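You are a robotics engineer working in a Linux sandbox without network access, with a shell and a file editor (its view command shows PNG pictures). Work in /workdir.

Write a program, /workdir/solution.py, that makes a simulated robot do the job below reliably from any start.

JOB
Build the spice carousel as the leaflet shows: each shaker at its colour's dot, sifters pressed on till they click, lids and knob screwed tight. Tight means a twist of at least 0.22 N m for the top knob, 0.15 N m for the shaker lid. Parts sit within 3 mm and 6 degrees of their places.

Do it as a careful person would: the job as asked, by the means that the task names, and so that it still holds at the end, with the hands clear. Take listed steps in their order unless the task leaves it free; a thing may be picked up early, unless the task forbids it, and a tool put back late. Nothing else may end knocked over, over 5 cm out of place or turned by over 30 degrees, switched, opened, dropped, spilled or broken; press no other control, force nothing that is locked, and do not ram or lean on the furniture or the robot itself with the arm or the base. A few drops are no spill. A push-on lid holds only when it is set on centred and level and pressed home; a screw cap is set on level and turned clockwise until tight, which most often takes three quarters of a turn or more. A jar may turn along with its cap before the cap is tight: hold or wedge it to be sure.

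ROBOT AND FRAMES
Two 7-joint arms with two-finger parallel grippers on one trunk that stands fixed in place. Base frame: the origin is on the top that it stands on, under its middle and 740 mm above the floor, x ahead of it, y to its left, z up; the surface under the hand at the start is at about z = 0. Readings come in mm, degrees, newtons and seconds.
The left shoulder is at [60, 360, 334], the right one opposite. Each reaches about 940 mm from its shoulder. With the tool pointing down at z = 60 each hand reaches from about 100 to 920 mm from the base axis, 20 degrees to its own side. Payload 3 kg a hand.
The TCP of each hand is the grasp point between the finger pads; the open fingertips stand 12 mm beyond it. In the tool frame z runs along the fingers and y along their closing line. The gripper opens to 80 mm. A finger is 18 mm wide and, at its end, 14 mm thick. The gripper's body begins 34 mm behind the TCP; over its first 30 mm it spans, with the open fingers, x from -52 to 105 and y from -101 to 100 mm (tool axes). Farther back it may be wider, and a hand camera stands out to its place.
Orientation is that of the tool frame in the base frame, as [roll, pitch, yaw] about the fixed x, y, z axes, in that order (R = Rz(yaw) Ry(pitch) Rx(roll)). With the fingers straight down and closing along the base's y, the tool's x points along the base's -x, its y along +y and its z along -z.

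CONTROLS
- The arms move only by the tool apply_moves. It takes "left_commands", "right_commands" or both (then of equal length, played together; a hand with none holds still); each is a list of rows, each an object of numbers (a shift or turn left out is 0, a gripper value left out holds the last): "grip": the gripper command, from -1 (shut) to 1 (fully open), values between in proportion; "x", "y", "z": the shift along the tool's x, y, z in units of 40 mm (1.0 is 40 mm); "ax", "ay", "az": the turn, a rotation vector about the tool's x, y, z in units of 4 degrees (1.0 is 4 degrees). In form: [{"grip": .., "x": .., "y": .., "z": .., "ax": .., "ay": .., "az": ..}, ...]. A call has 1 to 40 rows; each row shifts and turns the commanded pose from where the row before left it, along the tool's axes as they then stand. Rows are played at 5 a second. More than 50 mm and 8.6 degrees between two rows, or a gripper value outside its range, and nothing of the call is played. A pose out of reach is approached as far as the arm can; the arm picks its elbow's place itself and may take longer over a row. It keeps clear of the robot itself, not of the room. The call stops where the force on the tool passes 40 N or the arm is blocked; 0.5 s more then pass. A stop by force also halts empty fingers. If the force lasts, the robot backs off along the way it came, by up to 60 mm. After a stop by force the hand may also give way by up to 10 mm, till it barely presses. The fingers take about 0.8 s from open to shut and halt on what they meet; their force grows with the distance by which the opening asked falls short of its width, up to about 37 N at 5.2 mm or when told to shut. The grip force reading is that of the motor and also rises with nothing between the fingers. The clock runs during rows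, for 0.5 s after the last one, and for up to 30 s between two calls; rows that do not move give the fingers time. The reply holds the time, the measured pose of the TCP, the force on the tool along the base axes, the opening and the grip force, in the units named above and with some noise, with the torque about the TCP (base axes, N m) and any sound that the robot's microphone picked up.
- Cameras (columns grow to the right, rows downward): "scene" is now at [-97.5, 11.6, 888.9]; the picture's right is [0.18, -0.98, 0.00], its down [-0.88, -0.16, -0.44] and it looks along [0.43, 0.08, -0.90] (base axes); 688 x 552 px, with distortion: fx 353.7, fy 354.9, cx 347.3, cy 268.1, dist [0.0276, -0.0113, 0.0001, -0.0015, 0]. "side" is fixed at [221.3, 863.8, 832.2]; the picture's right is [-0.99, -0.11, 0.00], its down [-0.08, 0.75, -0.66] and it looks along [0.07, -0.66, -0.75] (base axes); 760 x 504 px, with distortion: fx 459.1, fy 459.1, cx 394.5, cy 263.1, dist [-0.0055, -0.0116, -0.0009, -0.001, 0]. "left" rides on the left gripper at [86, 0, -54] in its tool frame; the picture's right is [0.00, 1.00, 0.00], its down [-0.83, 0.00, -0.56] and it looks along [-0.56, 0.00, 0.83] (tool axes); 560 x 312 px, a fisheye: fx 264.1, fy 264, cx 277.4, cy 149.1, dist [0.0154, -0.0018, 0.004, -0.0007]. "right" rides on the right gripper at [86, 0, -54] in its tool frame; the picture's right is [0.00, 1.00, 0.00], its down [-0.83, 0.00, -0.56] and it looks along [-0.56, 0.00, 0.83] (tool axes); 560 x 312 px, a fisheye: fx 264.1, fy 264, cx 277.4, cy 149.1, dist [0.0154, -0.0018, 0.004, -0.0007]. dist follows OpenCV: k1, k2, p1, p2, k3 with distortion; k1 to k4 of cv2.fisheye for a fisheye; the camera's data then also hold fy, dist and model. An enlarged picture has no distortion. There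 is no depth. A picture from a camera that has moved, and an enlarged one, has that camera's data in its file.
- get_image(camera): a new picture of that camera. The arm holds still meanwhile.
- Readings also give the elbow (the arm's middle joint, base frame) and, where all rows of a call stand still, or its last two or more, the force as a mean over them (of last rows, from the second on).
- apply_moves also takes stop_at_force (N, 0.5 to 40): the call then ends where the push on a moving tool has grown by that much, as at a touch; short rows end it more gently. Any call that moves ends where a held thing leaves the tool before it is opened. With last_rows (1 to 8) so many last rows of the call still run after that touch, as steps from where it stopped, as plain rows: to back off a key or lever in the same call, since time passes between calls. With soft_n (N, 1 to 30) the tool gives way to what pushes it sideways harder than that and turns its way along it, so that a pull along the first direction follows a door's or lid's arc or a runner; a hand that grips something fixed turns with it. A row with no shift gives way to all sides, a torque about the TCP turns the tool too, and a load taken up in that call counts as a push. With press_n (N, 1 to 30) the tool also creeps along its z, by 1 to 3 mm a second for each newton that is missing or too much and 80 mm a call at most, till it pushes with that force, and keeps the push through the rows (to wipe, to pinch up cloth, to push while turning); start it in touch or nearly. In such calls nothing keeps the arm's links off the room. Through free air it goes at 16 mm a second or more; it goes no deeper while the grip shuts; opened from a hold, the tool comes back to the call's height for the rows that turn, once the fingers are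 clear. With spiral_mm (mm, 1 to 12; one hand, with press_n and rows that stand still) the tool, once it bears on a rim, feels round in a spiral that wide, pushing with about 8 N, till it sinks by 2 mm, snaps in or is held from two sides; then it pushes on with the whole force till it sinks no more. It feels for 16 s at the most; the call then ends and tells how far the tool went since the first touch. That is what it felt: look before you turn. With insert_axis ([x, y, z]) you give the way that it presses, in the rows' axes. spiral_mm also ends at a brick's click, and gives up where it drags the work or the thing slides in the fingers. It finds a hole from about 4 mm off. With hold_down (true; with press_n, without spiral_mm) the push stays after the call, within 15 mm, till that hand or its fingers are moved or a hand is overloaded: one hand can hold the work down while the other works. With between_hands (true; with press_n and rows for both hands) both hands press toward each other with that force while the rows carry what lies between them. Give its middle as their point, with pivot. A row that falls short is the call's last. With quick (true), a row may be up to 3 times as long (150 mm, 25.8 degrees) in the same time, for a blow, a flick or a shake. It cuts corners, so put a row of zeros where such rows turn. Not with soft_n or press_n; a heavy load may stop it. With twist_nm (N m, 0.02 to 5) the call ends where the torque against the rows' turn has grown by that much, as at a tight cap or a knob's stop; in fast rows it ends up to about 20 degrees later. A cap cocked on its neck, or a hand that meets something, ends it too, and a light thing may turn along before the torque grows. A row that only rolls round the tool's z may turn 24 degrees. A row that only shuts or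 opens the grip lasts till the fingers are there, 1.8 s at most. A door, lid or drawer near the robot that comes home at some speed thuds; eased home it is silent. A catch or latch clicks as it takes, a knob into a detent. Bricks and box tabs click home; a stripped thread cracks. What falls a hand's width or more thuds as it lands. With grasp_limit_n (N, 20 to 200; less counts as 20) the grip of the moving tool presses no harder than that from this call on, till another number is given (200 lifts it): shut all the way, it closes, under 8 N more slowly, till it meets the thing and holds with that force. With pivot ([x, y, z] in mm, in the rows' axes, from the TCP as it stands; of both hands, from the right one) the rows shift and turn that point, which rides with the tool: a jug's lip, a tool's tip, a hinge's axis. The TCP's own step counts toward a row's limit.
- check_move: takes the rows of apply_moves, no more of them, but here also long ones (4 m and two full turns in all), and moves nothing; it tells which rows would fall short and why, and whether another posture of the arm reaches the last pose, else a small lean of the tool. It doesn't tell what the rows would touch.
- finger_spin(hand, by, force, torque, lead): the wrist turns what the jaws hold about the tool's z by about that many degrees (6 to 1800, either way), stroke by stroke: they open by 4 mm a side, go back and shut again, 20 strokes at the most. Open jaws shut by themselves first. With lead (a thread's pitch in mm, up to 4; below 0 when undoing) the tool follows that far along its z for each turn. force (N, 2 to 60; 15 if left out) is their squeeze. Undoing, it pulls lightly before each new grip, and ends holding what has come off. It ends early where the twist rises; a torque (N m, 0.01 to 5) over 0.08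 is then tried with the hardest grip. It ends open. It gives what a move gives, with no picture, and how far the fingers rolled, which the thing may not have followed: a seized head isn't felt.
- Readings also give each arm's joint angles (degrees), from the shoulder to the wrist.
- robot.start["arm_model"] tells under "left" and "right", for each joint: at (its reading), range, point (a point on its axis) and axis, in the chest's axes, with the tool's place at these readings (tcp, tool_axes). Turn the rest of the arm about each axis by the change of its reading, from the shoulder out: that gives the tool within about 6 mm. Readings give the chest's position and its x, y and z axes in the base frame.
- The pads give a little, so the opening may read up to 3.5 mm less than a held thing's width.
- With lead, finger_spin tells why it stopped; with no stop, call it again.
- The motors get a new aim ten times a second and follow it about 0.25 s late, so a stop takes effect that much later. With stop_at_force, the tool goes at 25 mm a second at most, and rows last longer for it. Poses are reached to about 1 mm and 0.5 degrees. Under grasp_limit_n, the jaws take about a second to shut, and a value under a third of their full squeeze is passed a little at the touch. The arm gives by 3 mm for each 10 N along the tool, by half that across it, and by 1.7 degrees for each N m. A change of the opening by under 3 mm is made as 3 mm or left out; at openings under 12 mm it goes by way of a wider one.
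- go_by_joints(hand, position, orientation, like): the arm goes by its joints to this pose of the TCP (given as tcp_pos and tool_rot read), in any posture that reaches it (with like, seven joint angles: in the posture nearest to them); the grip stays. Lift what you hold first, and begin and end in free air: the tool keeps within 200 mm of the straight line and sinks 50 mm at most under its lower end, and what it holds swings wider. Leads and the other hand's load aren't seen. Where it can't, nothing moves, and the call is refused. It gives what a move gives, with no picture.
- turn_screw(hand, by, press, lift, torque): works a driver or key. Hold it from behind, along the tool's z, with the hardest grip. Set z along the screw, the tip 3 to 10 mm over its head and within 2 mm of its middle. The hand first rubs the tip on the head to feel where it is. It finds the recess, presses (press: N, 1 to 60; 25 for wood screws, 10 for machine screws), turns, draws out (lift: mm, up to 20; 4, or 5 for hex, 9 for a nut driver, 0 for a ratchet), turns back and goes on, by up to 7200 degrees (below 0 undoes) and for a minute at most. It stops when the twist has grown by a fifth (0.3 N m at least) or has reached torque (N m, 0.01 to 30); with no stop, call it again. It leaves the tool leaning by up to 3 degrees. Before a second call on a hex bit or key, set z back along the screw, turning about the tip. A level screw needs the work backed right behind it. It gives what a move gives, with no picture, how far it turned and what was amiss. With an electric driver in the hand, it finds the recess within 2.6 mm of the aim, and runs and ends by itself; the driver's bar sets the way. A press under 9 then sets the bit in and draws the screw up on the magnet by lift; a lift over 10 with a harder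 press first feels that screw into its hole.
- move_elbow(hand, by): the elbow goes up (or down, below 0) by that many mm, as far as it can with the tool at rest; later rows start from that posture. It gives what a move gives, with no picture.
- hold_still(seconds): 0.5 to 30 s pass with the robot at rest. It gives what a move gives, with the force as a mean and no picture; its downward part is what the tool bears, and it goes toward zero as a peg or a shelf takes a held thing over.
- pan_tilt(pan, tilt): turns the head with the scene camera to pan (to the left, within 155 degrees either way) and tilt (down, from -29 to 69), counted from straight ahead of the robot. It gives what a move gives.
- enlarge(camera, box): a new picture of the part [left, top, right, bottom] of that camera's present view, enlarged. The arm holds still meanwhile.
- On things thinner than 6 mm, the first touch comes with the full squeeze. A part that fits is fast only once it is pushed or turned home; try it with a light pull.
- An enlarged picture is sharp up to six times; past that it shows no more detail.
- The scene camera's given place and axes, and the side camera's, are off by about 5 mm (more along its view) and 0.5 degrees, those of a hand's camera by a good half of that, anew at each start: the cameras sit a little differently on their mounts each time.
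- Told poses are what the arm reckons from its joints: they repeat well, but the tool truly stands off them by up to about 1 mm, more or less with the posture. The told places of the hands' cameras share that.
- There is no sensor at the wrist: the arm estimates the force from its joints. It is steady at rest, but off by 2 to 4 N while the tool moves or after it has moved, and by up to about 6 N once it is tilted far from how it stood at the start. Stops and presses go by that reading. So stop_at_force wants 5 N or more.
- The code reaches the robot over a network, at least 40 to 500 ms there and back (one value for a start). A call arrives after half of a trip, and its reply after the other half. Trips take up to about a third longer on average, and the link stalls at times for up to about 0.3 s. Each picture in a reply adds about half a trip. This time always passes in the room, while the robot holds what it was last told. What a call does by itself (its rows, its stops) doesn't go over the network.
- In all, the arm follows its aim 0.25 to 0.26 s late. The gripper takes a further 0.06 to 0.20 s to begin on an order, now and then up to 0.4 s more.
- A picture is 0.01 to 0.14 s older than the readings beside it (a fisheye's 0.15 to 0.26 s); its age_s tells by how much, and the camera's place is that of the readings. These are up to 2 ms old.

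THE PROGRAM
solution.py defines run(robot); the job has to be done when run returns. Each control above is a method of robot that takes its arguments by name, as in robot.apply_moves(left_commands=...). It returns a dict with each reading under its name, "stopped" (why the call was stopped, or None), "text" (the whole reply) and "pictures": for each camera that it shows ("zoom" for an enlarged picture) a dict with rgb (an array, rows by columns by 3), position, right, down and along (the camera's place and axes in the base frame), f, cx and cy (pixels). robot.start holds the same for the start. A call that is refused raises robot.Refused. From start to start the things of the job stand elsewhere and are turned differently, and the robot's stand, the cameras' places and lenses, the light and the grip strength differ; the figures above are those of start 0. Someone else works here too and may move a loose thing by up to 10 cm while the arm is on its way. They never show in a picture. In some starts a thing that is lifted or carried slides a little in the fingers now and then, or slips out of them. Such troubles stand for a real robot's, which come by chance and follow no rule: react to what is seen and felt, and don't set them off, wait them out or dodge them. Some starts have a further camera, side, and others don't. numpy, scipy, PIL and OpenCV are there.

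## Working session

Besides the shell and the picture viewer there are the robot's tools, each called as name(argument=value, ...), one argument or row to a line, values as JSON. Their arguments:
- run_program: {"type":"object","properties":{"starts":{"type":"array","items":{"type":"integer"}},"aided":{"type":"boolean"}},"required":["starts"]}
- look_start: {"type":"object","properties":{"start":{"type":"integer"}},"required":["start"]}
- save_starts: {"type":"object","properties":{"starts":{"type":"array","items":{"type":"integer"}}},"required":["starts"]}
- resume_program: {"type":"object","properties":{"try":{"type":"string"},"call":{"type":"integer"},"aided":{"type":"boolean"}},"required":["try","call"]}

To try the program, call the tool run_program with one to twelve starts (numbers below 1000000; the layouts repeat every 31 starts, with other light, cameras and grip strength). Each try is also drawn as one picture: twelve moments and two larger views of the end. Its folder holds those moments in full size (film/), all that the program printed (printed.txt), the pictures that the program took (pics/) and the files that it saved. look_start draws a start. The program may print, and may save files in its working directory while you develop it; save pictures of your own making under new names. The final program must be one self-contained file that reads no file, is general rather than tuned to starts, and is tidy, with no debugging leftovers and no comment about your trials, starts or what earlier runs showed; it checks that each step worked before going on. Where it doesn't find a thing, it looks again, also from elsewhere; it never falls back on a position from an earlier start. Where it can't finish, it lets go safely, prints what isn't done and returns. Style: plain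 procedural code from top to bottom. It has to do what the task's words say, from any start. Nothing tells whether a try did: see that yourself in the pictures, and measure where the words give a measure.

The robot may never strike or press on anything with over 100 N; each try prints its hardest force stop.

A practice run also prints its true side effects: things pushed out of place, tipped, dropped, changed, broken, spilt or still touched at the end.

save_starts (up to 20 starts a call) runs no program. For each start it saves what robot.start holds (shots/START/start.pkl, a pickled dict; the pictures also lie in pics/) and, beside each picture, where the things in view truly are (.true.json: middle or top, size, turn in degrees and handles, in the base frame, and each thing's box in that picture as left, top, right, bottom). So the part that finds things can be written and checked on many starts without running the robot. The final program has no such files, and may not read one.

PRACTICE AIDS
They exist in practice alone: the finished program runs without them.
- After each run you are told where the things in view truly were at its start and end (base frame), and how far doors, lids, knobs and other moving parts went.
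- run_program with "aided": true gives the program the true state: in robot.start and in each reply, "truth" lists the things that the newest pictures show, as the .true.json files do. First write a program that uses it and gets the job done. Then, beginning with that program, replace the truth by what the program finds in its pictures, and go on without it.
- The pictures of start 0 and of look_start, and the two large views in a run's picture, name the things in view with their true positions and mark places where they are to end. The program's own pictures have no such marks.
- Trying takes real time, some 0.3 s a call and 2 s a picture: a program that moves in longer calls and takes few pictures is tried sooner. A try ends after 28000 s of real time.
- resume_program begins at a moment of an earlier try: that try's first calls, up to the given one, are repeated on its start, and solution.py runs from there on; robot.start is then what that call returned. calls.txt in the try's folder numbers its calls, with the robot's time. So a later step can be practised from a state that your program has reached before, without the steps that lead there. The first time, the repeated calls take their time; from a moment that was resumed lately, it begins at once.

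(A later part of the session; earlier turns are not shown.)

```bash
cd /workdir && cat src/p8*; cat dev/debug.py; cat dev/mk
```

```text
# ---------------------------------------------------------------- the job

def recover():
    """Frees the hands after a setback: what is still held is put down, and they rise."""
    for hand in HANDS:
        load = hands[hand]['load']
        hands[hand]['aim'] = tool(hand)
        if has_lost(hand):
            load['thing']['pose'] = upright(tool(hand) @ load['grip'])
            lose_sight_of(load['thing'])
            hands[hand]['load'] = load = None
        if load:
            spots = (spot for spot in itertools.chain(*free_spots(load['thing'], hand))
                     if best_placing(hand, load['thing'], load['grip'], spot)[0] > 3)
            spot = next(spots, None)
            if not spot:
                raise Setback('no free spot for the %s' % load['thing']['kind'])
            put_down(hand, spot)
        elif tool(hand)[2, 3] < 200:
            move(hand, [], min(max(gap_of(hand) + 13, 40), 80))
            move(hand, [tool(hand) @ shift(z=-50)], stride=20)


def persist(step, *arguments):
    """Carries out a step, and after a setback frees the hands and tries again. Tells whether it worked."""
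    bot['barred'], deadline = [], bot['time_s'] + PATIENCE
    for attempt in itertools.takewhile(lambda _: bot['time_s'] < deadline, range(12)):
        try:
            if attempt:
                recover()
            if attempt == 7:
                bot['barred'] = []
            bot['attempt'] = attempt
            step(*arguments)
            return True
        except (Setback, bot['robot'].Refused) as setback:
            print('%.0f s: %s' % (bot['time_s'], setback))
    return False


def fresh(kind, key):
    """The loose part of this kind that the key ranks first, upright and just seen from near by."""
    for _ in range(4):
        gather()
        thing = min(loose(kind), key=key)
        if level_of(thing['pose']) or (thing := confirm(thing)) and not has_fallen(thing['pose']):
            return thing
    raise Setback('the %s cannot be made out' % kind)


def carry_to(thing, spots):
    """Takes a thing to one of the spots. Tells whether there was a way."""
    plan = plan_carry(thing, spots)
    if plan:
        hand, grasp, spot = plan
        take(hand, thing, grasp)
        lift(hand)
        put_down(hand, spot)
    return bool(plan)


def set_aside(thing, seats=()):
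    """Moves a thing to where it is out of the way and easier to take or, if it is hemmed in, a neighbour."""
    for other in sorted(loose(), key=lambda other: apart(place_of(other), place_of(thing))):
        if apart(place_of(other), place_of(thing)) < ELBOW_ROOM + RADIUS[other['kind']]:
            hand = next_hand(other, seats if other is thing else ())
            if any(carry_to(other, spots) for spots in free_spots(other, hand, thing)):
                return
    raise Setback('no way to take the %s' % thing['kind'])


def gather():
    """Finds the parts that have gone astray, and stands up those that have fallen over."""
    for _ in range(8):
        search(lambda: not missing(things), [bot['last_seen']])
        if not fallen():
            return
        thing = confirm(fallen()[0])
        if thing and has_fallen(thing['pose']):
            set_aside(thing)
            confirm(thing)
    raise Setback('a part that has fallen over cannot be stood up')


def stand_foot():
    """The foot is stood where both hands can work on it, with nothing in the way."""
    if bot['site'] is None:
        bot['site'] = choose_site(fresh('foot', lambda thing: thing['blur']))
    for _ in range(14):
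        gather()
        look_round(bot['site'])
        crowd = [thing for thing in loose() if thing['kind'] != 'foot' and is_in_the_way(thing)]
        if crowd:
            thing = confirm(max(crowd, key=lambda thing: HEIGHT[thing['kind']]))
            if thing:
                set_aside(thing)
        else:
            foot = fresh('foot', lambda thing: thing['blur'])
            if apart(place_of(foot), bot['site']) < 8:
                foot.update(fitted=True, pose=shift(*place_of(foot)[:2]))
                return
            if not carry_to(foot, [spot_at(bot['site'])]):
                set_aside(foot)
    raise Setback('the place for the carousel is not clear yet')


def look_at_seats(picture, kind):
    """Notes a part that has come to lie on a seat: as fitted if sliding down the rod is all it needs."""
    things[:] = [thing for thing in things if thing['fitted'] or not level_of(thing['pose'])]
    stacked = kind in ('ring', 'rack', 'sleeve')
    for seat in open_seats(kind):
        best = (0.5, None)
        for height in (0,) if stacked else (seat['rests'], seat['meets']):
            guess = shift(z=height) @ seat_pose(seat)
            pose, worth = match_part(picture, kind, guess, 4, SYMMETRY[kind] / 2, solids_of(fitted()))
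            if worth > best[0] and looks_like(picture, LOOKS[kind][:1], guess, table_colour(picture)):
                best = (worth + 0.1, shift(*guess[:3, 3] - pose[:3, 3]) @ pose)
        if best[1] is not None:
            things.append(dict(kind=kind, pose=best[1], fitted=stacked, mate=seat['mate'], blur=0, seen=bot['time_s']))


def find_carousel():
    """Looks where the carousel stands, what lies on its seats and which pocket has which dot."""
    for hand in viewpoints(place_of(base_part())):
        base = base_part()
        found = follow_carousel(hand, 25) or follow_carousel(hand, 110)
        if found and base['kind'] == 'rack' and not fitted('shaker'):
            found = base['pockets'] = read_dots(bot['picture'], base['pose'], screens_round(hand, base, things))
        if found or due()[0] == 'rack':
            look_at_seats(bot['picture'], due()[0])
        if found:
            base['fitted'] = len(fitted()) > 1 or apart(place_of(base), bot['site']) < 15
            return
    raise Setback('the carousel cannot be made out')


def open_seats(kind):
    """The seats that wait for a part of this kind."""
    if kind == 'shaker':
        rack, taken = base_part(), [shaker['spice'] for shaker in fitted('shaker')]
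        return [dict(seat_on(rack, kind, pocket), spice=name) for name, pocket in rack['pockets'].items()
                if name not in taken]
    return [seat_on(mate, kind) for mate in fitted(FIT[kind]['on'])
            if not any(part['mate'] is mate for part in fitted(kind))]


def check_seated(hand, thing, seat, sure=False):
    """Looks whether a part sits on its seat, as a click or a twist may have made sure, and notes it as fitted."""
    kind, goal = thing['kind'], seat_pose(seat)
    thing['pose'] = goal
    pose, worth = locate(hand, thing, 4, {'rack': 36, 'shaker': 6}.get(kind, 0))
    seated = worth > 0.42 and apart(pose[:3, 3], goal[:3, 3]) < 3.5 and abs(pose[2, 3] - goal[2, 3]) < 2.3
    if not (seated or sure):
        lose_sight_of(thing)
        raise Setback('the %s does not sit on its place' % kind)
    if seated:
        thing['pose'] = shift(z=goal[2, 3] - pose[2, 3]) @ pose
    thing.update(fitted=True, mate=seat['mate'], spice=seat.get('spice'))


def next_part(kind):
    """A loose part of this kind and the plan to take it to its seat; one that is badly placed is first moved."""
    for _ in range(3):
        thing = fresh(kind, lambda thing: apart(place_of(thing), bot['site']))
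        spice = name_spice(thing) if kind == 'shaker' else None
        seats = [seat for seat in open_seats(kind) if seat.get('spice') == spice]
        plan = plan_carry(thing, [seat for seat in seats if apart(seat_pose(seat)[:3, 3], place_of(thing)) < 10] or seats)
        if plan:
            return thing, *plan
        set_aside(thing, seats)
    raise Setback('no way to bring the %s to its place' % kind)


def fit_stacked(thing, hand, grasp, seat):
    """Puts the ring, rack or sleeve over the rod, or a shaker into its pocket."""
    if thing['kind'] == 'rack':
        grip = inverse(grasp) @ thing['pose']
        travel(hand, shift(z=100) @ lowest_pose('rack', grip, seat, best_placing(hand, thing, grip, seat)[1]))
        if not follow_carousel(hand):
            raise Setback('the foot is not where it was')
    take(hand, thing, grasp)
    bring(hand, seat)
    let_go(hand)
    check_seated(hand, thing, seat)


def fit_sifter(thing, hand, grasp, seat):
    take(hand, thing, grasp)
    bring(hand, seat)
    press_sifter(hand, seat)
    check_seated(hand, thing, seat, clicked())


def fit_screwed(thing, hand, grasp, seat):
    """Screws the knob or a lid tight. One that sits on its thread already is not lifted off."""
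    grip, on_seat = inverse(grasp) @ thing['pose'], level_of(thing['pose'])
    if on_seat:
        _, angle, stroke = best_placing(hand, thing, grip, seat)
        grasp = over_seat(grip, seat, angle, on_seat - seat_pose(seat)[2, 3])
    take(hand, thing, grasp)
    if on_seat and height_over(hand, seat) < seat['rests'] + 2.5 and tilt_in(hand) < 6:
        free = max(height_over(hand, seat) - 1.5, 0) * 360 / seat['pitch']
    else:
        stroke, free = bring(hand, seat), seat['thread'] - 15
    turned = screw_down(hand, seat, stroke, free)
    if turned and thing['kind'] == 'lid':
        swing_round(hand, seat_pose(seat)[:3, 3], 5.5)
    let_go(hand)
    if not turned:
        raise Setback('the %s has not become tight' % thing['kind'])
    check_seated(hand, thing, seat, turned > seat['thread'] - 60)


def advance():
    """Does the leaflet's next step."""
    things[:] = [thing for thing in things if thing['fitted'] or thing['kind'] in due()]
    if fitted() and (bot['attempt'] or due()[0] == 'shaker' and not fitted('shaker')):
        find_carousel()
    if fitted():
        kind = due()[0]
        fit = fit_screwed if 'pitch' in FIT[kind] else fit_sifter if kind == 'sifter' else fit_stacked
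        fit(*next_part(kind))
    else:
        stand_foot()


def withdraw():
    recover()
    park_both()


def run(robot):
    set_up(robot)
    if survey():
        while due() and persist(advance):
            pass
    if not persist(withdraw):
        for hand in HANDS:
            if hands[hand]['load']:
                move(hand, [shift(z=-tool(hand)[2, 3]) @ tool(hand)], stride=5, stop_at_force=6)
                move(hand, [], 80)
                move(hand, [shift(z=100) @ tool(hand)], stride=20)
    for kind in due():
        print('not done: %d x %s' % (COUNT[kind] - len(fitted(kind)), kind))


# ================================================================ development logging
import pickle, os, time, traceback
np.set_printoptions(precision=1, suppress=True, linewidth=200)
DBG = dict(n=0, depth=0)
def log(*a):
    with open('log.txt', 'a') as f: print('%6.1f c%d' % (bot.get('time_s', 0), DBG.get('calls', 0)), ' ' * DBG['depth'], *a, file=f)
def ps(pose): return '(%.1f %.1f %.1f y%.1f t%.1f)' % (*pose[:3, 3], bearing(pose[:3, 0]), tilt_of(pose))
def hs(pose): return '(%.1f %.1f %.1f h%.1f l%.1f)' % (*pose[:3, 3], heading_of(pose), lean_of(pose))
def keep(pic, name, items=(), **extra):
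    DBG['n'] += 1
    d = {k: v for k, v in pic.items() if k not in ('field', 'rgb')}
    d.update(jpg=cv2.imencode('.jpg', pic['rgb'], [1, 93])[1], items=[(k, p.copy()) for k, p in items], **extra)
    pickle.dump(d, open('e%03d_%s.pkl' % (DBG['n'], name), 'wb'))
    return 'e%03d' % DBG['n']
def traced(name, before=None, after=None):
    inner = globals()[name]
    def outer(*a, **k):
        if before: log(name, before(*a, **k)); DBG['depth'] += 1
        try: r = inner(*a, **k)
        except Exception as e:
            if not getattr(e, 'logged', 0): log('!!', name, repr(e)[:300]); e.logged = 1
            raise
        finally:
            if before: DBG['depth'] -= 1
        if after: log(name, '->', after(r, *a, **k))
        return r
    globals()[name] = outer
_call = call
def call(control, **k):
    r = _call(control, **k); DBG['calls'] = DBG.get('calls', 0) + 1
    std = ('time_s', 'left_', 'right_', 'chest', 'head', 'left joints', 'right joints', 'stopped in', 'stops so far')
    rest = [l[:200] for l in r['text'].splitlines() if not l.startswith(std)] if control != 'enlarge' else []
    if r['stopped'] or rest:
        h = k.get('hand') or ('left' if 'left_commands' in k else 'right')
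        log('  .', (r['stopped'] or '').split(';')[0].replace('the force on the tool changed by as much as was asked', 'touch')[11:170], rest or '', hs(tool(h)), 'F', r[h + '_wrist_force'], 'M', r[h + '_moment'], 'gap', gap_of(h))
    return r
def st(h): return '%s F%s M%s gap %s' % (hs(tool(h)), bot[h + '_wrist_force'], bot[h + '_moment'], gap_of(h))
traced('take_in', None, lambda r, p: keep(p, 'wide', [(t['kind'], t['pose']) for t in things], room=list(room), fitted=[(t['kind'], t['pose']) for t in fitted()]) + ' ' + ' '.join('%s(%.0f,%.0f)' % (t['kind'], *place_of(t)[:2]) for t in loose() if t['seen'] == bot['time_s'] and 'tool' in p) + ' | %d loose' % len(loose()))
traced('locate', None, lambda r, h, t, *a: '%s %s %s was %s w %.2f' % (keep(bot['picture'], t['kind'], [(t['kind'], r[0])], guess=t['pose'], others=[(o['kind'], o['pose']) for o in things if o is not t]), t['kind'], ps(r[0]), ps(t['pose']), r[1]))
traced('fit_in_hand', None, lambda r, p, kind, pose, reach: '%s %s reach %s shift %s turn %s w %.2f' % (keep(p, 'held' + kind, [(kind, r[0])], guess=pose), kind, reach, (r[0][:3, 3] - pose[:3, 3]) @ p['tool'][:3, :3], rotation_vector(r[0] @ inverse(pose)) @ p['tool'][:3, :3], r[1]))
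traced('calibrate', lambda h: h, lambda r, h: np.array2string(hands[h]['mount'], precision=2))
traced('correct_head', None, lambda r, o, f: '%s %s leaflet %s table %s' % (keep(o, 'overview', room=list(room)), ps(bot['head_error']), ps(inverse(room[2][0])), [float(bot['table'][k]) for k in ('back', 'right', 'left')]))
traced('choose_site', None, lambda r, f: '%s foot %s' % (r, place_of(f)))
traced('plan_carry', None, lambda r, t, s: '%s %s %s' % (t['kind'], place_of(t), r and (r[0], hs(r[1]), ps(seat_pose(r[2])))))
traced('next_part', lambda k: '=========== ' + k); traced('fit_screwed'); traced('fit_sifter'); traced('fit_stacked'); traced('grip_anew', None, lambda r, h, *a: st(h))
traced('take', lambda h, t, g: h + ' ' + t['kind'], lambda r, h, *a: st(h))
traced('bring', lambda h, s: h, lambda r, h, s: 'stroke %s over %.1f off %s %s J %s' % (r, height_over(h, s), ((tool(h) @ hands[h]['load']['grip'])[:2, 3] - seat_pose(s)[:2, 3]), st(h), joints_of(h).round()))
traced('tighten', None, lambda r, h, c, asked, angle, torque: '%s angle %s limit %.2f %s' % (r, angle, torque, st(h)))
traced('screw_down', None, lambda r, h, *a: '%s %s' % (r, st(h)))
traced('twist', None, lambda r, h, asked: '%.2f lag %.1f Fz %.1f %s' % (r, wrap(heading_of(tool(h)) - asked), push_of(h), hs(tool(h))))
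traced('press_sifter', None, lambda r, h, l: '%s' % clicked())
traced('read_dots', None, lambda r, *a: r)
traced('spice_of', None, lambda r, c, k: '%s %s' % (r, c.round(2).tolist()))
traced('put_down', lambda h, s: '%s %s' % (h, seat_pose(s)[:2, 3]))
traced('lower_onto', None, lambda r, h, s, *a: '%s over %.1f %s' % (r, height_over(h, s), st(h)))
traced('recover', lambda: '')
traced('scan_fallen', None, None); traced('set_aside', lambda t, *a: '%s %s' % (t['kind'], ps(t['pose'])))
_sf = scan_fallen
def scan_fallen(p, kinds, s):
    r = _sf(p, kinds, s)
    if kinds: log('scan_fallen', kinds, [(t['kind'], place_of(t).round(), round(bearing(t['pose'][:3, 2])), round(t['blur'])) for t in r])
    return r
_lose = lose_sight_of
def lose_sight_of(t): log('lose_sight_of', t['kind'], place_of(t)); _lose(t)
traced('find_carousel', lambda: ''); traced('search', None, None); traced('travel', None, None); traced('check_seated', None, None)
_persist = persist
def persist(step, *a):
    pickle.dump((things, hands, room, {k: v for k, v in bot.items() if k not in ('robot', 'pictures', 'picture')}, DBG, bot['robot'].start), open('state_c%04d.pkl' % DBG.get('calls', 0), 'wb'))
    return _persist(step, *a)
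RESUME = None
def restore(robot):
    t, h, r, b, d, start = pickle.load(open(RESUME, 'rb'))
    now = {k: v for k, v in robot.start.items() if k != 'pictures'}
    robot.start.update(start)
    things[:] = t; hands.update(h); room[:] = r; bot.update(b, robot=robot); bot.setdefault('last_seen', bot.get('last seen', np.zeros(3))); bot.update(now); DBG.update(d)
_set_up, _survey = set_up, survey
def set_up(robot): restore(robot) if RESUME else _set_up(robot)
def survey(): return RESUME or _survey()
_run = run
def run(robot):
    t0 = time.process_time()
    try: _run(robot)
    except Exception: log(traceback.format_exc()); raise
    log('END cpu %.0f' % (time.process_time() - t0), [(t['kind'], t.get('spice'), ps(t['pose'])) for t in fitted()])
_swing = swing_to
def swing_to(h, p):
    n = DBG.get('calls', 0); _swing(h, p)
    if DBG.get('calls', 0) > n + 1 or abs(joints_of(h)[2]) > 15: log('swing_to odd', hs(p), joints_of(h).round())
STEPS = 999
_persist2 = persist
def persist(step, *a):
    global STEPS
    if step is advance:
        STEPS -= 1
        if STEPS < 0: return False
    return _persist2(step, *a)
#!/bin/bash
# mk [run call]: builds the logging version, optionally resuming from a checkpoint
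cd /workdir; python3 dev/build.py dev/debug.py
if [ -n "$1" ]; then f=$(ls /workdir/runs/$1*/state_c$(printf %04d $2).pkl); sed -i "s#^RESUME = None#RESUME = '$f'#" solution.py; echo $f; fi
if [ -n "$3" ]; then sed -i "s#^STEPS = 999#STEPS = $3#" solution.py; fi
```

```bash
cd /workdir && cat src/p4*
```

```text
# ---------------------------------------------------------------- finding things

def plan_view(picture, height, step=1.0):
    """The picture redrawn on a level plane: colours, what is in view, and each cell's place."""
    x, y = np.meshgrid(np.arange(*TABLE_X, 20.0), np.arange(*TABLE_Y, 20.0), indexing='ij')
    shown = inside(picture, project(picture, np.dstack([x, y, 0 * x + height])))
    if not shown.any():
        shown[0, 0] = True
    x, y = np.meshgrid(np.arange(x[shown].min() - 20, x[shown].max() + 20, step),
                       np.arange(y[shown].min() - 20, y[shown].max() + 20, step), indexing='ij')
    places = np.dstack([x, y, 0 * x + height])
    pixels = project(picture, places).astype(np.float32)
    scale = picture['f'] / max(picture['camera'][2, 3] - height, 50)
    smooth = cv2.GaussianBlur(picture['rgb'], (0, 0), max(0.3, 0.35 * scale * step))
    colours = cv2.remap(smooth, pixels, None, cv2.INTER_LINEAR, borderMode=cv2.BORDER_REPLICATE)
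    return colours, inside(picture, pixels), places


def round_edges(view, radius):
    """Places in a plan view round which an edge runs at this radius."""
    field, shown, places = view
    span = np.arange(-int(radius + 4), int(radius + 4) + 1)
    offsets = np.dstack(np.meshgrid(span, span)).astype(np.float32)
    band = np.exp(-((length(offsets) - radius) / (1 + radius / 70)) ** 2 / 2)
    kernel = doubled(unit(offsets)) * (band / band.sum())[..., None]
    worth = sum(cv2.filter2D(field[..., part] * shown, -1, kernel[..., part], borderType=cv2.BORDER_CONSTANT)
                for part in (0, 1))
    peaks = (worth == cv2.dilate(worth, np.ones((15, 15)))) & (worth > 0.27)
    return places[peaks][np.argsort(-worth[peaks])[:12]]


def colours_at(picture, points):
    pixels = project(picture, points)
    return sample(picture['rgb'], pixels)[inside(picture, pixels)].astype(float) + 2


def colour_round(picture, pose, radius, height):
    """The median colour on a circle round a part's axis."""
    colours = colours_at(picture, carry(pose, outline(0, radius, 36)[0] + [0, 0, height]))
    return np.median(colours, 0) if len(colours) else np.ones(3)


def tint(colours):
    """Red against green and green against blue, as logarithms."""
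    return -np.diff(np.log(colours), axis=-1)


def table_colour(picture):
    """The commonest colour on the bluish side of what lies where the table is."""
    colours, shown, _ = plan_view(picture, 0, 6.0)
    colours = colours[shown].astype(float) + 2
    colours = colours[colours.max(1) > 35]
    if len(colours) < 20:
        return np.full(3, 128.0)
    warmth = tint(colours).sum(1)
    return np.median(colours[warmth <= np.percentile(warmth, 25)], 0)


def like_table(colours, table):
    brightness = np.log(colours.mean(-1) / table.mean())
    return (length(tint(colours) - tint(table)) < 0.1) & (brightness > -1.0) & (brightness < 0.45)


def bare_share(picture, pose, radius, table):
    """The share of a circle on the table that shows the table's colour."""
    colours = colours_at(picture, carry(pose, outline(0, radius, 36)[0]))
    return like_table(colours, table).mean() if len(colours) else 0.0


def looks_like(picture, circles, pose, table):
    for radius, height, brightness, warmth in circles:
        colour = colour_round(picture, pose, radius, height)
        if not (brightness[0] < colour.mean() / table.mean() < brightness[1]
                and warmth[0] < np.sum(tint(colour) - tint(table)) < warmth[1]):
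            return False
    return True


def spice_of(colour, known):
    """The spice with this colour, or None if none is near it."""
    name = min(known, key=lambda name: length(colour - known[name]))
    return name if length(colour - known[name]) < 0.25 else None


def read_label(picture, pose, screens):
    """The spice of a shaker, by the label that faces the camera; None if that is hidden."""
    face = pose @ turn(z=90 * round(bearing(carry(inverse(pose), picture['camera'][:3, 3])) / 90))
    bands, white = (carry(face, list(itertools.product([22], range(-12, 13), heights)))
                    for heights in ((33, 35, 51.5, 53.5), (39.5, 40.5, 46.5, 47.5)))
    if not visible(picture, np.vstack([bands, white]), screens + picture['hand']).all():
        return None
    return spice_of(np.median(colours_at(picture, bands), 0) / np.percentile(colours_at(picture, white), 75, 0), BANDS)


def read_dots(picture, pose, screens):
    """For each spice, the number of the rack's pocket with its dot; None if one is not clear."""
    dots = [pose @ turn(z=72 * pocket) @ shift(DOT_RADIUS, 0, 30) for pocket in range(5)]
    if not visible(picture, np.array([dot[:3, 3] for dot in dots]), screens + picture['hand']).all():
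        return None
    names = [spice_of(colour_round(picture, dot, 3, 0) / colour_round(picture, dot, 8.3, 0), DOTS) for dot in dots]
    return {name: pocket for pocket, name in enumerate(names)} if set(names) == set(DOTS) else None


def covered(picture, solids, margin=0.0):
    """A mask of the pixels in which the solids show."""
    mask = np.zeros(picture['rgb'].shape[:2], np.uint8)
    round_about = outline(0, 1, 24)[0]
    for into, half, radius in solids:
        rim = (radius + margin) * round_about + np.sign(round_about) * half
        corners = carry(inverse(into), np.vstack([rim + [0, 0, half[2]], rim - [0, 0, half[2]]]))
        corners = corners[carry(inverse(picture['camera']), corners)[:, 2] > 15]
        if len(corners):
            cv2.fillConvexPoly(mask, cv2.convexHull(project(picture, corners).astype(np.int32)), 1)
    return mask


def solids_of(some):
    return [piece for thing in some for piece in part_solids(thing['kind'], thing['pose'])]


def top_of(kind, pose):
    return carry(pose, [0, 0, RIMS[kind][0][1]])


def scan(picture, screens):
    """The parts that stand on the table in a picture, where no screen hides it."""
    table, hidden, found = table_colour(picture), covered(picture, screens), []
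    for kind, circles in LOOKS.items():
        if kind not in due():
            continue
        radius, height = RIMS[kind][0]
        colours, shown, places = plan_view(picture, height)
        for place in round_edges((levelled(edge_field(colours)), shown, places), radius):
            guess, others = shift(*place[:2]), solids_of(found)
            if (sample(hidden, project(picture, guess[:3, 3])) or not looks_like(picture, circles[:2], guess, table)
                    or bare_share(picture, guess, 1.15 * RADIUS[kind] + 10, table) < 0.25
                    or distance(guess[:3, 3] + [0, 0, 5], others) < RADIUS[kind] - 6
                    or not visible(picture, place[None], others)[0]):
                continue
            pose, worth = match_part(picture, kind, guess, 22 if kind == 'lid' else 4, SYMMETRY[kind] / 2, others)
            rim = carry(pose, outline(0, min(1.25 * radius, 35), 12)[0] + [0, 0, height])
            if worth > 0.5 and inside(picture, project(picture, rim)).all() and looks_like(picture, circles[2:], pose, table):
                found.append(dict(kind=kind, pose=pose, blur=length(place - picture['camera'][:3, 3]) / worth))
    return found


def strange_patches(picture, hidden):
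    """(mask, place) for each patch of a part's size that is neither hidden nor the table."""
    colours, table = cv2.GaussianBlur(picture['rgb'], (0, 0), 1.2) + 2.0, table_colour(picture)
    strange = (length(tint(colours) - tint(table)) > 0.1) | (colours.mean(-1) < 0.4 * table.mean())
    labels, count = ndimage.label(ndimage.binary_opening(strange & ~hidden, iterations=5))
    camera, patches = picture['camera'], []
    for mask in (labels == label for label in range(1, count + 1)):
        pixels = np.argwhere(mask)[:, ::-1]
        way = camera[:3, :3] @ np.r_[(pixels.mean(0) - picture['centre']) / picture['f'], 1]
        depth = (20 - camera[2, 3]) / way[2]
        if 450 < mask.sum() * (depth / picture['f']) ** 2 < 8000 and inside(picture, pixels, 1).all():
            patches.append((mask, camera[:3, 3] + depth * way))
    return patches


def scan_fallen(picture, kinds, screens):
    """The parts of these kinds that lie on their sides in a picture, where no screen hides it."""
    def overlap(kind, pose):
        shape = (covered(picture, part_solids(kind, pose)) > 0) & ~hidden
        return (shape & patch).sum() / (shape | patch).sum()

    hidden, found = covered(picture, screens, 3) > 0, []
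    for patch, place in strange_patches(picture, hidden) if kinds else ():
        fits = []
        for kind in kinds:
            guesses = [lying_pose(kind, place, angle, roll)
                       for angle in range(0, 360, 12) for roll in range(0, SYMMETRY[kind] or 1, 23)]
            for guess in sorted(guesses, key=lambda guess: -overlap(kind, guess))[:len(guesses) // 5]:
                pose, worth = match_part(picture, kind, guess, 14, 0, screens)
                fits.append((worth * overlap(kind, pose), kind, pose))
        worth, kind, pose = max(fits, key=lambda fit: fit[0])
        if worth > 0.35:
            found.append(dict(kind=kind, pose=pose, blur=length(place - picture['camera'][:3, 3]) / worth))
    return found


def loose(kind=None):
    return [thing for thing in things if not thing['fitted'] and kind in (None, thing['kind'])]


def fitted(kind=None):
    return [thing for thing in things if thing['fitted'] and kind in (None, thing['kind'])]


def base_part():
    """The fitted part by which the carousel is best seen."""
    return (fitted('rack') or fitted('foot'))[0]


def due():
    """The kinds of parts that are still to be fitted, in the leaflet's order."""
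    return [kind for kind in ('foot', *FIT) if len(fitted(kind)) < COUNT[kind]]


def forget(thing):
    things[:] = [other for other in things if other is not thing]


def lose_sight_of(thing):
    bot['last_seen'] = place_of(thing) * [1, 1, 0]
    forget(thing)


def place_of(thing):
    """Where a thing stands or, if it has fallen over, where its middle lies."""
    return middle_of(thing['kind'], thing['pose']) if has_fallen(thing['pose']) else thing['pose'][:3, 3]


def apart(point, other):
    """The level distance between points."""
    return length((np.asarray(point) - other)[..., :2])


def missing(known):
    """The kinds of which the known things hold too few."""
    return [kind for kind in COUNT if sum(thing['kind'] == kind for thing in known) < COUNT[kind]]


def fallen():
    return [thing for thing in loose() if has_fallen(thing['pose'])]


def note_found(new):
    """Puts a thing in the list, in the stead of those that it overlaps unless they were seen better."""
    (x, y, _), limits = place_of(new), bot['table']
    rivals = [old for old in loose()
              if apart(place_of(old), place_of(new)) < 0.75 * (RADIUS[old['kind']] + RADIUS[new['kind']])]
    if (x < limits['back'] and limits['right'] < y < limits['left']
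            and all(new['blur'] < 1.5 * old['blur'] for old in rivals)):
        for old in rivals:
            forget(old)
        things.append(dict(new, fitted=False, seen=bot['time_s']))


def take_in(picture):
    """Brings the list of loose things up to date with a picture."""
    table = table_colour(picture)
    for old in loose():
        radius, height = RIMS[old['kind']][0]
        if (inside(picture, project(picture, top_of(old['kind'], old['pose'])), 12)
                and bare_share(picture, old['pose'] @ shift(z=height), 0.6 * radius, table) > 0.75):
            lose_sight_of(old)
    for new in scan(picture, room + picture['hand'] + solids_of(fitted())):
        note_found(new)
    standing = [thing for thing in things if not has_fallen(thing['pose'])]
    kinds = [kind for kind in missing(standing) if kind in LYING_GRIP and bot['site'] is not None]
    for new in scan_fallen(picture, kinds, room + picture['hand'] + solids_of(standing)):
        note_found(new)


def find_leaflet(picture):
    """The pose of the bright sheet that leans at the back of the table."""
    def border(inset):
        up, across = np.linspace(10, 250, 16), np.linspace(inset - 210, 210 - inset, 24)
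        return np.vstack([np.c_[0 * across + inset, across], np.c_[up, 0 * up + across[0]],
                          np.c_[up, 0 * up + across[-1]]]) @ np.eye(3)[:2]

    light = np.log(cv2.GaussianBlur(picture['rgb'].min(2).astype(np.float32), (0, 0), 1) + 20)
    slides = np.array(list(itertools.product(range(400, 700, 6), range(-300, 600, 6), [10])), float)
    best = (-9, None)
    for yaw in range(-12, 13, 2):
        pose = turn(z=yaw) @ turn(y=-LEAFLET_SLOPE)
        inner, outer = (sample(light, project(picture, carry(pose, border(inset)) + slides[:, None]))
                        for inset in (6, -6))
        worth = np.clip(inner - outer, -0.4, 0.4).mean(1)
        if worth.max() > best[0]:
            best = (worth.max(), shift(*slides[worth.argmax()]) @ pose)
    return best[1]


def map_room(picture):
    """Notes the bare table, and the walls, leaflet, mast and arm bases as obstacles."""
    colours, shown, places = plan_view(picture, 0, 5.0)
    bare = ndimage.binary_opening(like_table(colours + 2.0, table_colour(picture)) & shown, iterations=3)
    back = places[bare.sum(1) > 30, 0, 0].max()
    right, left = places[0, bare.sum(0) > 30, 1][[0, -1]]
    bot['table'] = dict(back=back, right=right, left=left, places=places[::4, ::4].reshape(-1, 3),
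                        bare=5 * ndimage.distance_transform_edt(bare)[::4, ::4].ravel())
    base = np.eye(4)
    room[:] = [solid(base, (back, -1500, 0), (back + 100, 1500, 1200)),
               solid(base, (-500, right - 140, 0), (1000, right - 40, 1200)),
               solid(find_leaflet(picture), (-4, -214, -40), (300, 214, 3)),
               solid(base, (0, 0, 0), (0, 0, 48), 49), solid(base, (-45, -26, 48), (45, 26, 88)),
               solid(base, (-110, -26, 88), (75, 26, 110)),
               solid(shift(8, 0, 110) @ turn(y=-9), (0, 0, 0), (0, 0, 520), 18)]
    for hand in HANDS:
        foot = shift(*hands[hand]['shoulder'][:2]) @ shift(-5)
        room.extend([solid(foot, (0, 0, 0), (0, 0, 140), 114), solid(foot, (0, 0, 140), (0, 0, 400), 95)])


def map_clutter(picture, parts):
    """Notes as an obstacle whatever stands along the back wall and is none of the parts."""
    colours, shown, places = plan_view(picture, 0, 5.0)
    table, eye, known = bot['table'], picture['camera'][:3, 3], solids_of(parts) + room[2:]
    strange = (shown & ~like_table(colours + 2.0, table_colour(picture)) & (places[..., 0] < table['back'] - 10)
               & (places[..., 1] > table['right'] + 15) & (places[..., 1] < table['left'] - 15)
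               & (sample(covered(picture, known, 10), project(picture, places)) == 0))
    labels, count = ndimage.label(ndimage.binary_opening(strange, iterations=5))
    for patch in (places[labels == label] for label in range(1, count + 1)):
        low, high = patch.min(0), patch.max(0)
        if high[0] > table['back'] - 60:
            room.append(solid(np.eye(4), low, high + [0, 0, eye[2] * (high[0] - low[0]) / (high[0] - eye[0])], 4))
```

```bash
cd /workdir && cat src/p2*; cat /tmp/pr.py; cat dev/probe_self.py
```

```text
# ---------------------------------------------------------------- measuring in pictures

def project(picture, points):
    seen = carry(inverse(picture['camera']), points)
    return seen[..., :2] / np.maximum(seen[..., 2:], 1.0) * picture['f'] + picture['centre']


def sample(image, pixels):
    """The image's values at these pixels; zero outside."""
    flat = pixels.reshape(-1, 2).astype(np.float32)
    count = len(flat)
    flat = np.resize(flat, (count // 1000 + 1, 1000, 2))
    values = cv2.remap(image, flat, None, cv2.INTER_LINEAR)
    return values.reshape(flat.shape[0] * 1000, -1)[:count].reshape(pixels.shape[:-1] + image.shape[2:])


def inside(picture, pixels, border=3):
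    size = np.array(picture['rgb'].shape[1::-1])
    return np.all((pixels > border) & (pixels < size - 1 - border), axis=-1)


def edge_field(rgb):
    """Edge strength with its direction as a doubled angle, so that either contrast counts alike."""
    smooth = cv2.GaussianBlur(np.sqrt(rgb.astype(np.float32) + 4), (0, 0), 1.0)
    across, down = cv2.Sobel(smooth, -1, 1, 0) / 8, cv2.Sobel(smooth, -1, 0, 1) / 8
    field = np.dstack([(across ** 2 - down ** 2).sum(2), (2 * across * down).sum(2)])
    return field / (np.sqrt(length(field))[..., None] + 1e-6)


def levelled(field):
    """The field with strong and faint edges brought near to each other."""
    return field / (length(field)[..., None] + 0.15)


def doubled(normals):
    return np.stack([normals[..., 0] ** 2 - normals[..., 1] ** 2, 2 * normals[..., 0] * normals[..., 1]], -1)


def visible(picture, points, solids):
    """Which points lie in the picture with nothing between them and the camera."""
    way = picture['camera'][:3, 3] - points
    reach = np.minimum(1.2 * 1.19 ** np.arange(29), length(way)[:, None] - 30)
    along = points[:, None] + unit(way)[:, None] * reach[..., None]
    return inside(picture, project(picture, points)) & (distance(along, solids).min(1) > -0.45)


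def part_edges(kind, eye):
    """Points and tangents of a part's edges as seen from the eye, all in its own frame."""
    pieces = []
    for radius, height in RIMS[kind]:
        points, tangents = outline(0, radius, int(np.clip(4 * radius, 12, 120)))
        pieces.append((points + [0, 0, height], tangents))
    for half, radius, bottom, top in BODY[kind]:
        if top - bottom > 11 and kind != 'rack':
            for side in (-1, 1):
                corner = half * np.sign(towards(bearing(eye) + side * 90))
                way = eye[:2] - corner[:2]
                graze = bearing(way) + side * np.degrees(np.arccos(radius / max(length(way), radius)))
                heights = np.linspace(bottom + 2, top - 2, int(min(top - bottom, 60) / 1.5))[:, None]
                if length(way) > 1.5 * radius:
                    pieces.append((corner + radius * towards(graze) + heights * [0, 0, 1], 0 * heights + [0, 0, 1]))
    if kind == 'shaker':
        for height in (1.0, 58):
            points, tangents = outline(15.5, 6.5, 16)
            pieces.append((points + [0, 0, height], tangents))
        for height in (38, 48.7):
            points, tangents = outline(14, 8, 16)
            pieces.append((points[16:] + [0, 0, height], tangents[16:]))
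    if kind == 'rack':
        for pocket in range(5):
            for (points, tangents), radius in ((outline(18.2, 5, 14), POCKET_RADIUS), (outline(0, 6.3, 12), DOT_RADIUS)):
                place = turn(z=72 * pocket) @ shift(radius, 0, 30)
                pieces.append((carry(place, points), tangents @ place[:3, :3].T))
    return np.vstack([piece[0] for piece in pieces]), np.vstack([piece[1] for piece in pieces])


def edges_in_view(picture, kind, pose, others=()):
    points, tangents = part_edges(kind, carry(inverse(pose), picture['camera'][:3, 3]))
    shown = visible(picture, carry(pose, points), part_solids(kind, pose) + picture['hand'] + list(others))
    return points[shown], tangents[shown]


def image_edges(picture, pose, points, tangents):
    """Pixels and image normals of edge points."""
    pixels = project(picture, carry(pose, points))
    along = unit(project(picture, carry(pose, points + 0.05 * tangents)) - pixels)
    return pixels, along[:, ::-1] * [1, -1]


def agreement(picture, pose, edges):
    """From 0 to 1: how much of the edges shows where the pose has it."""
    if len(edges[0]) < 12:
        return 0.0
    pixels, normals = image_edges(picture, pose, *edges)
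    field = sample(levelled(picture['field']), pixels)
    return float(np.mean(np.sum(field * doubled(normals), -1)))


def coarse_match(picture, edges, poses, axes, reach):
    """The best of the poses, each slid up to reach along the two axes, and its worth."""
    centre = carry(poses[0], edges[0].mean(0))
    scale = picture['f'] / length(centre - picture['camera'][:3, 3])
    step = max(reach / 14, 1.5 / scale)
    blurred = cv2.GaussianBlur(levelled(picture['field']), (0, 0), 0.5 * step * scale)
    steps = np.arange(-np.ceil(reach / step), np.ceil(reach / step) + 1) * step
    slides = np.array([pair for pair in itertools.product(steps, steps) if length(pair) <= reach + step]) @ axes
    points, tangents = (values[::len(values) // 250 + 1] for values in edges)
    best = (-1, poses[0])
    for pose in poses:
        normals = image_edges(picture, pose, points, tangents)[1]
        pixels = project(picture, carry(pose, points) + slides[:, None])
        worth = np.sum(sample(blurred, pixels) * doubled(normals), -1).mean(1)
        if worth.max() > best[0]:
            best = (worth.max(), shift(*slides[worth.argmax()]) @ pose)
    return best[1], step


def nudged(pose, middle, change):
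    """The pose shifted by the first three values and turned about the middle by the last three."""
    return shift(*(middle + change[:3])) @ turn(*change[3:]) @ shift(*-middle) @ pose


def refine(views, pose, freedom, start=1.0):
    """Draws the pose onto the edges of (picture, edges) pairs.

    Each row of freedom is a shift and turn by which the pose may plausibly be wrong;
    start is how far from their places the edges are first looked for.
    """
    middle = carry(pose, np.vstack([edges[0] for _, edges in views]).mean(0))
    freedom = np.array(freedom, float)
    amount = np.zeros(len(freedom))
    taps = np.linspace(-2.5, 2.5, 21)
    for width in np.r_[np.geomspace(start, 0.12, 9), 0.12, 0.12, 0.12]:
        normal_matrix, pull = np.eye(len(amount)), -amount
        for picture, edges in views:
            now = nudged(pose, middle, amount @ freedom)
            pixels, normals = image_edges(picture, now, *edges)
            slopes = np.stack([np.sum((project(picture, carry(nudged(now, middle, 0.01 * row), edges[0])) - pixels)
                                      * normals, -1) / 0.01 for row in freedom], 1)
            spread = max(1.3, width * picture['f'] / length(middle - picture['camera'][:3, 3]))
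            field = sample(picture['field'], pixels[:, None] + spread * taps[:, None] * normals[:, None])
            strength = np.maximum(2 * np.sum(field * doubled(normals)[:, None], -1) - length(field), 0)
            weights = strength ** 2 * np.exp(-taps ** 2 / 2)
            offsets = spread * (weights @ taps) / (weights.sum(1) + 1e-9)
            trust = weights.max(1) / (weights.max(1) + 0.12 ** 2) / (2 * spread) ** 2
            normal_matrix = normal_matrix + slopes.T @ (trust[:, None] * slopes)
            pull = pull + slopes.T @ (trust * offsets) * 1.4
        amount = amount + np.linalg.solve(normal_matrix, pull)
    return nudged(pose, middle, amount @ freedom)


def resting_freedom(kind, pose):
    """The ways in which a part that rests on something level may be off."""
    rows = [[10, 0, 0, 0, 0, 0], [0, 10, 0, 0, 0, 0], [0, 0, 1, 0, 0, 0]]
    if SYMMETRY[kind]:
        rows.append([0, 0, 0, *10 * pose[:3, 2]])
    if has_fallen(pose):
        rows.append([0, 0, 0, 0, 0, 10])
    return rows


def match_part(picture, kind, guess, reach, swing=0, others=(), riders=()):
    """A resting part's pose within reach and swing of the guess, and how well it agrees.

    The other solids hide it from where they are; the riders move along with it.
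    """
    def edges_at(pose):
        moved = [(into @ guess @ inverse(pose), half, radius) for into, half, radius in riders]
        return edges_in_view(picture, kind, pose, [*others, *moved])

    pose, edges = guess, edges_at(guess)
    for _ in range(3):
        if len(edges[0]) < 12:
            return guess, 0.0
        turns = np.linspace(-swing, swing, 2 * int(swing / max(reach / 8, 1.5) + 0.99) + 1)
        poses = [pose @ turn(z=angle) for angle in turns]
        pose, step = coarse_match(picture, edges, poses, np.eye(3)[:2], reach)
        edges = edges_at(pose)
        if reach < 6:
            break
        reach, swing = 2 * step, min(swing, 6)
    if len(edges[0]) < 12:
        return guess, 0.0
    pose = refine([(picture, edges)], pose, resting_freedom(kind, guess), max(step, 0.5))
    return pose, agreement(picture, pose, edges)


exec(open('/workdir/dev/off.py').read())
import re, collections
out,h=pickle.load(open('/workdir/runs/032_start7/probe.pkl','rb')); hands.update(h)
base=np.eye(4)
body=[solid(base, (0, 0, 0), (0, 0, 48), 49), solid(base, (-45, -26, 48), (45, 26, 88)), solid(base, (-110, -26, 88), (75, 26, 110)), solid(shift(8, 0, 110) @ turn(y=-9), (0, 0, 0), (0, 0, 520), 18)]
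def feet(hand):
    foot = shift(*hands[hand]['shoulder'][:2]) @ shift(-5)
    return [solid(foot, (0, 0, 0), (0, 0, 140), 114), solid(foot, (0, 0, 140), (0, 0, 400), 95)]
def boxpts(low,high):
    return np.stack(np.meshgrid(*[np.linspace(a,b,int(abs(b-a)/8)+2) for a,b in zip(low,high)]),-1).reshape(-1,3)
B=[boxpts(*b) for b in hand_boxes(50)]
groups={'palm':np.vstack(B[:2]),'cable':B[2],'cam':np.vstack(B[3:6]),'wrist':B[6],'fing':np.vstack(B[7:])}
C=collections.Counter(); rows=[]
for hand,poses,text in out:
    m=re.search(r'\(row (\d+): (.*?); short by ([\d.]+) mm and ([\d.]+)',text)
    if not m: C[text[:30]]+=1; continue
    n,why=int(m[1]),m[2]; C[(n>1,why[:40])]+=1
    if n>1 and 'meet' in why:
        P=poses[n-1]; j,sp=posture(hand,P); _,bones,_=forward(hand,j)
        sol=body if 'body' in why else feet(other_hand(hand)) if 'other' in why else feet(hand)
        d={k:round(distance(carry(P,v),sol).min()) for k,v in groups.items()}
        arm=round(distance(np.vstack([np.linspace(bones[3], bones[4], 6), carry(P, [0, 0, -215])]),sol).min()-62)
        rows.append((why[19:],hand,P[:3,3].round().tolist(),round(heading_of(P)),round(lean_of(P)),d,arm,m[3],round(distance(carry(P,hand_points(50)),hands[other_hand(hand)]['parked']).min())))
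print(C)
for r in sorted(rows,key=lambda r:(r[0],r[2][2]))[::3]: print(*r)


import pickle
def long_row(a, b):
    step = inverse(a) @ b
    return dict(zip(('x', 'y', 'z', 'ax', 'ay', 'az'), np.r_[step[:3, 3] / 40, rotation_vector(step) / 4].tolist()))
def run(robot):
    set_up(robot); park_both(); out = []
    rng = np.random.default_rng(0)
    for hand in ('right', 'left'):
        park(other_hand(hand))
        sign = 1 if hand == 'right' else -1
        for home in ((340, 0), (340, 250 * sign), (400, -300 * sign)):
            for heading0 in (180, 90, 270, 0):
                H = hand_pose([*home, 260], heading0 + (bearing(np.array(home) - hands[hand]['shoulder'][:2])))
                if posture(hand, H)[1] < 3: continue
                try: cross_to(hand, H, 50)
                except Exception as e: print(hand, home, heading0, e); continue
                for k in range(22):
                    heading = heading_of(H) + rng.uniform(-45, 45); lean = rng.choice([0, 0, 12, 25, -12, -25]); z = rng.choice([15, 15, 60, 110, 180, 260])
                    if home[1] == 0: target = np.array([0, 0, z]); ang = rng.uniform(-70, 70)
                    elif home[0] == 340: target = np.array([55, 360 * sign, z]); ang = -sign * rng.uniform(0, 80)
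                    else: target = np.array([55, -360 * sign, z]); ang = sign * rng.uniform(-10, 70)
                    far = 280 if home[1] == 0 else 350
                    poses = [hand_pose(target + d * towards(ang), heading, lean) for d in np.arange(far, far - 240, -7)]
                    rows = [long_row(a, b) for a, b in zip([tool(hand)] + poses, poses)]
                    try: text = robot.check_move(**{hand + '_commands': rows})['text']
                    except robot.Refused as e: text = 'REFUSED ' + str(e)
                    out.append((hand, poses, text))
        park(hand)
    pickle.dump((out, hands), open('probe.pkl', 'wb'))
    for o in out[:4]: print(o[2][:900])
```

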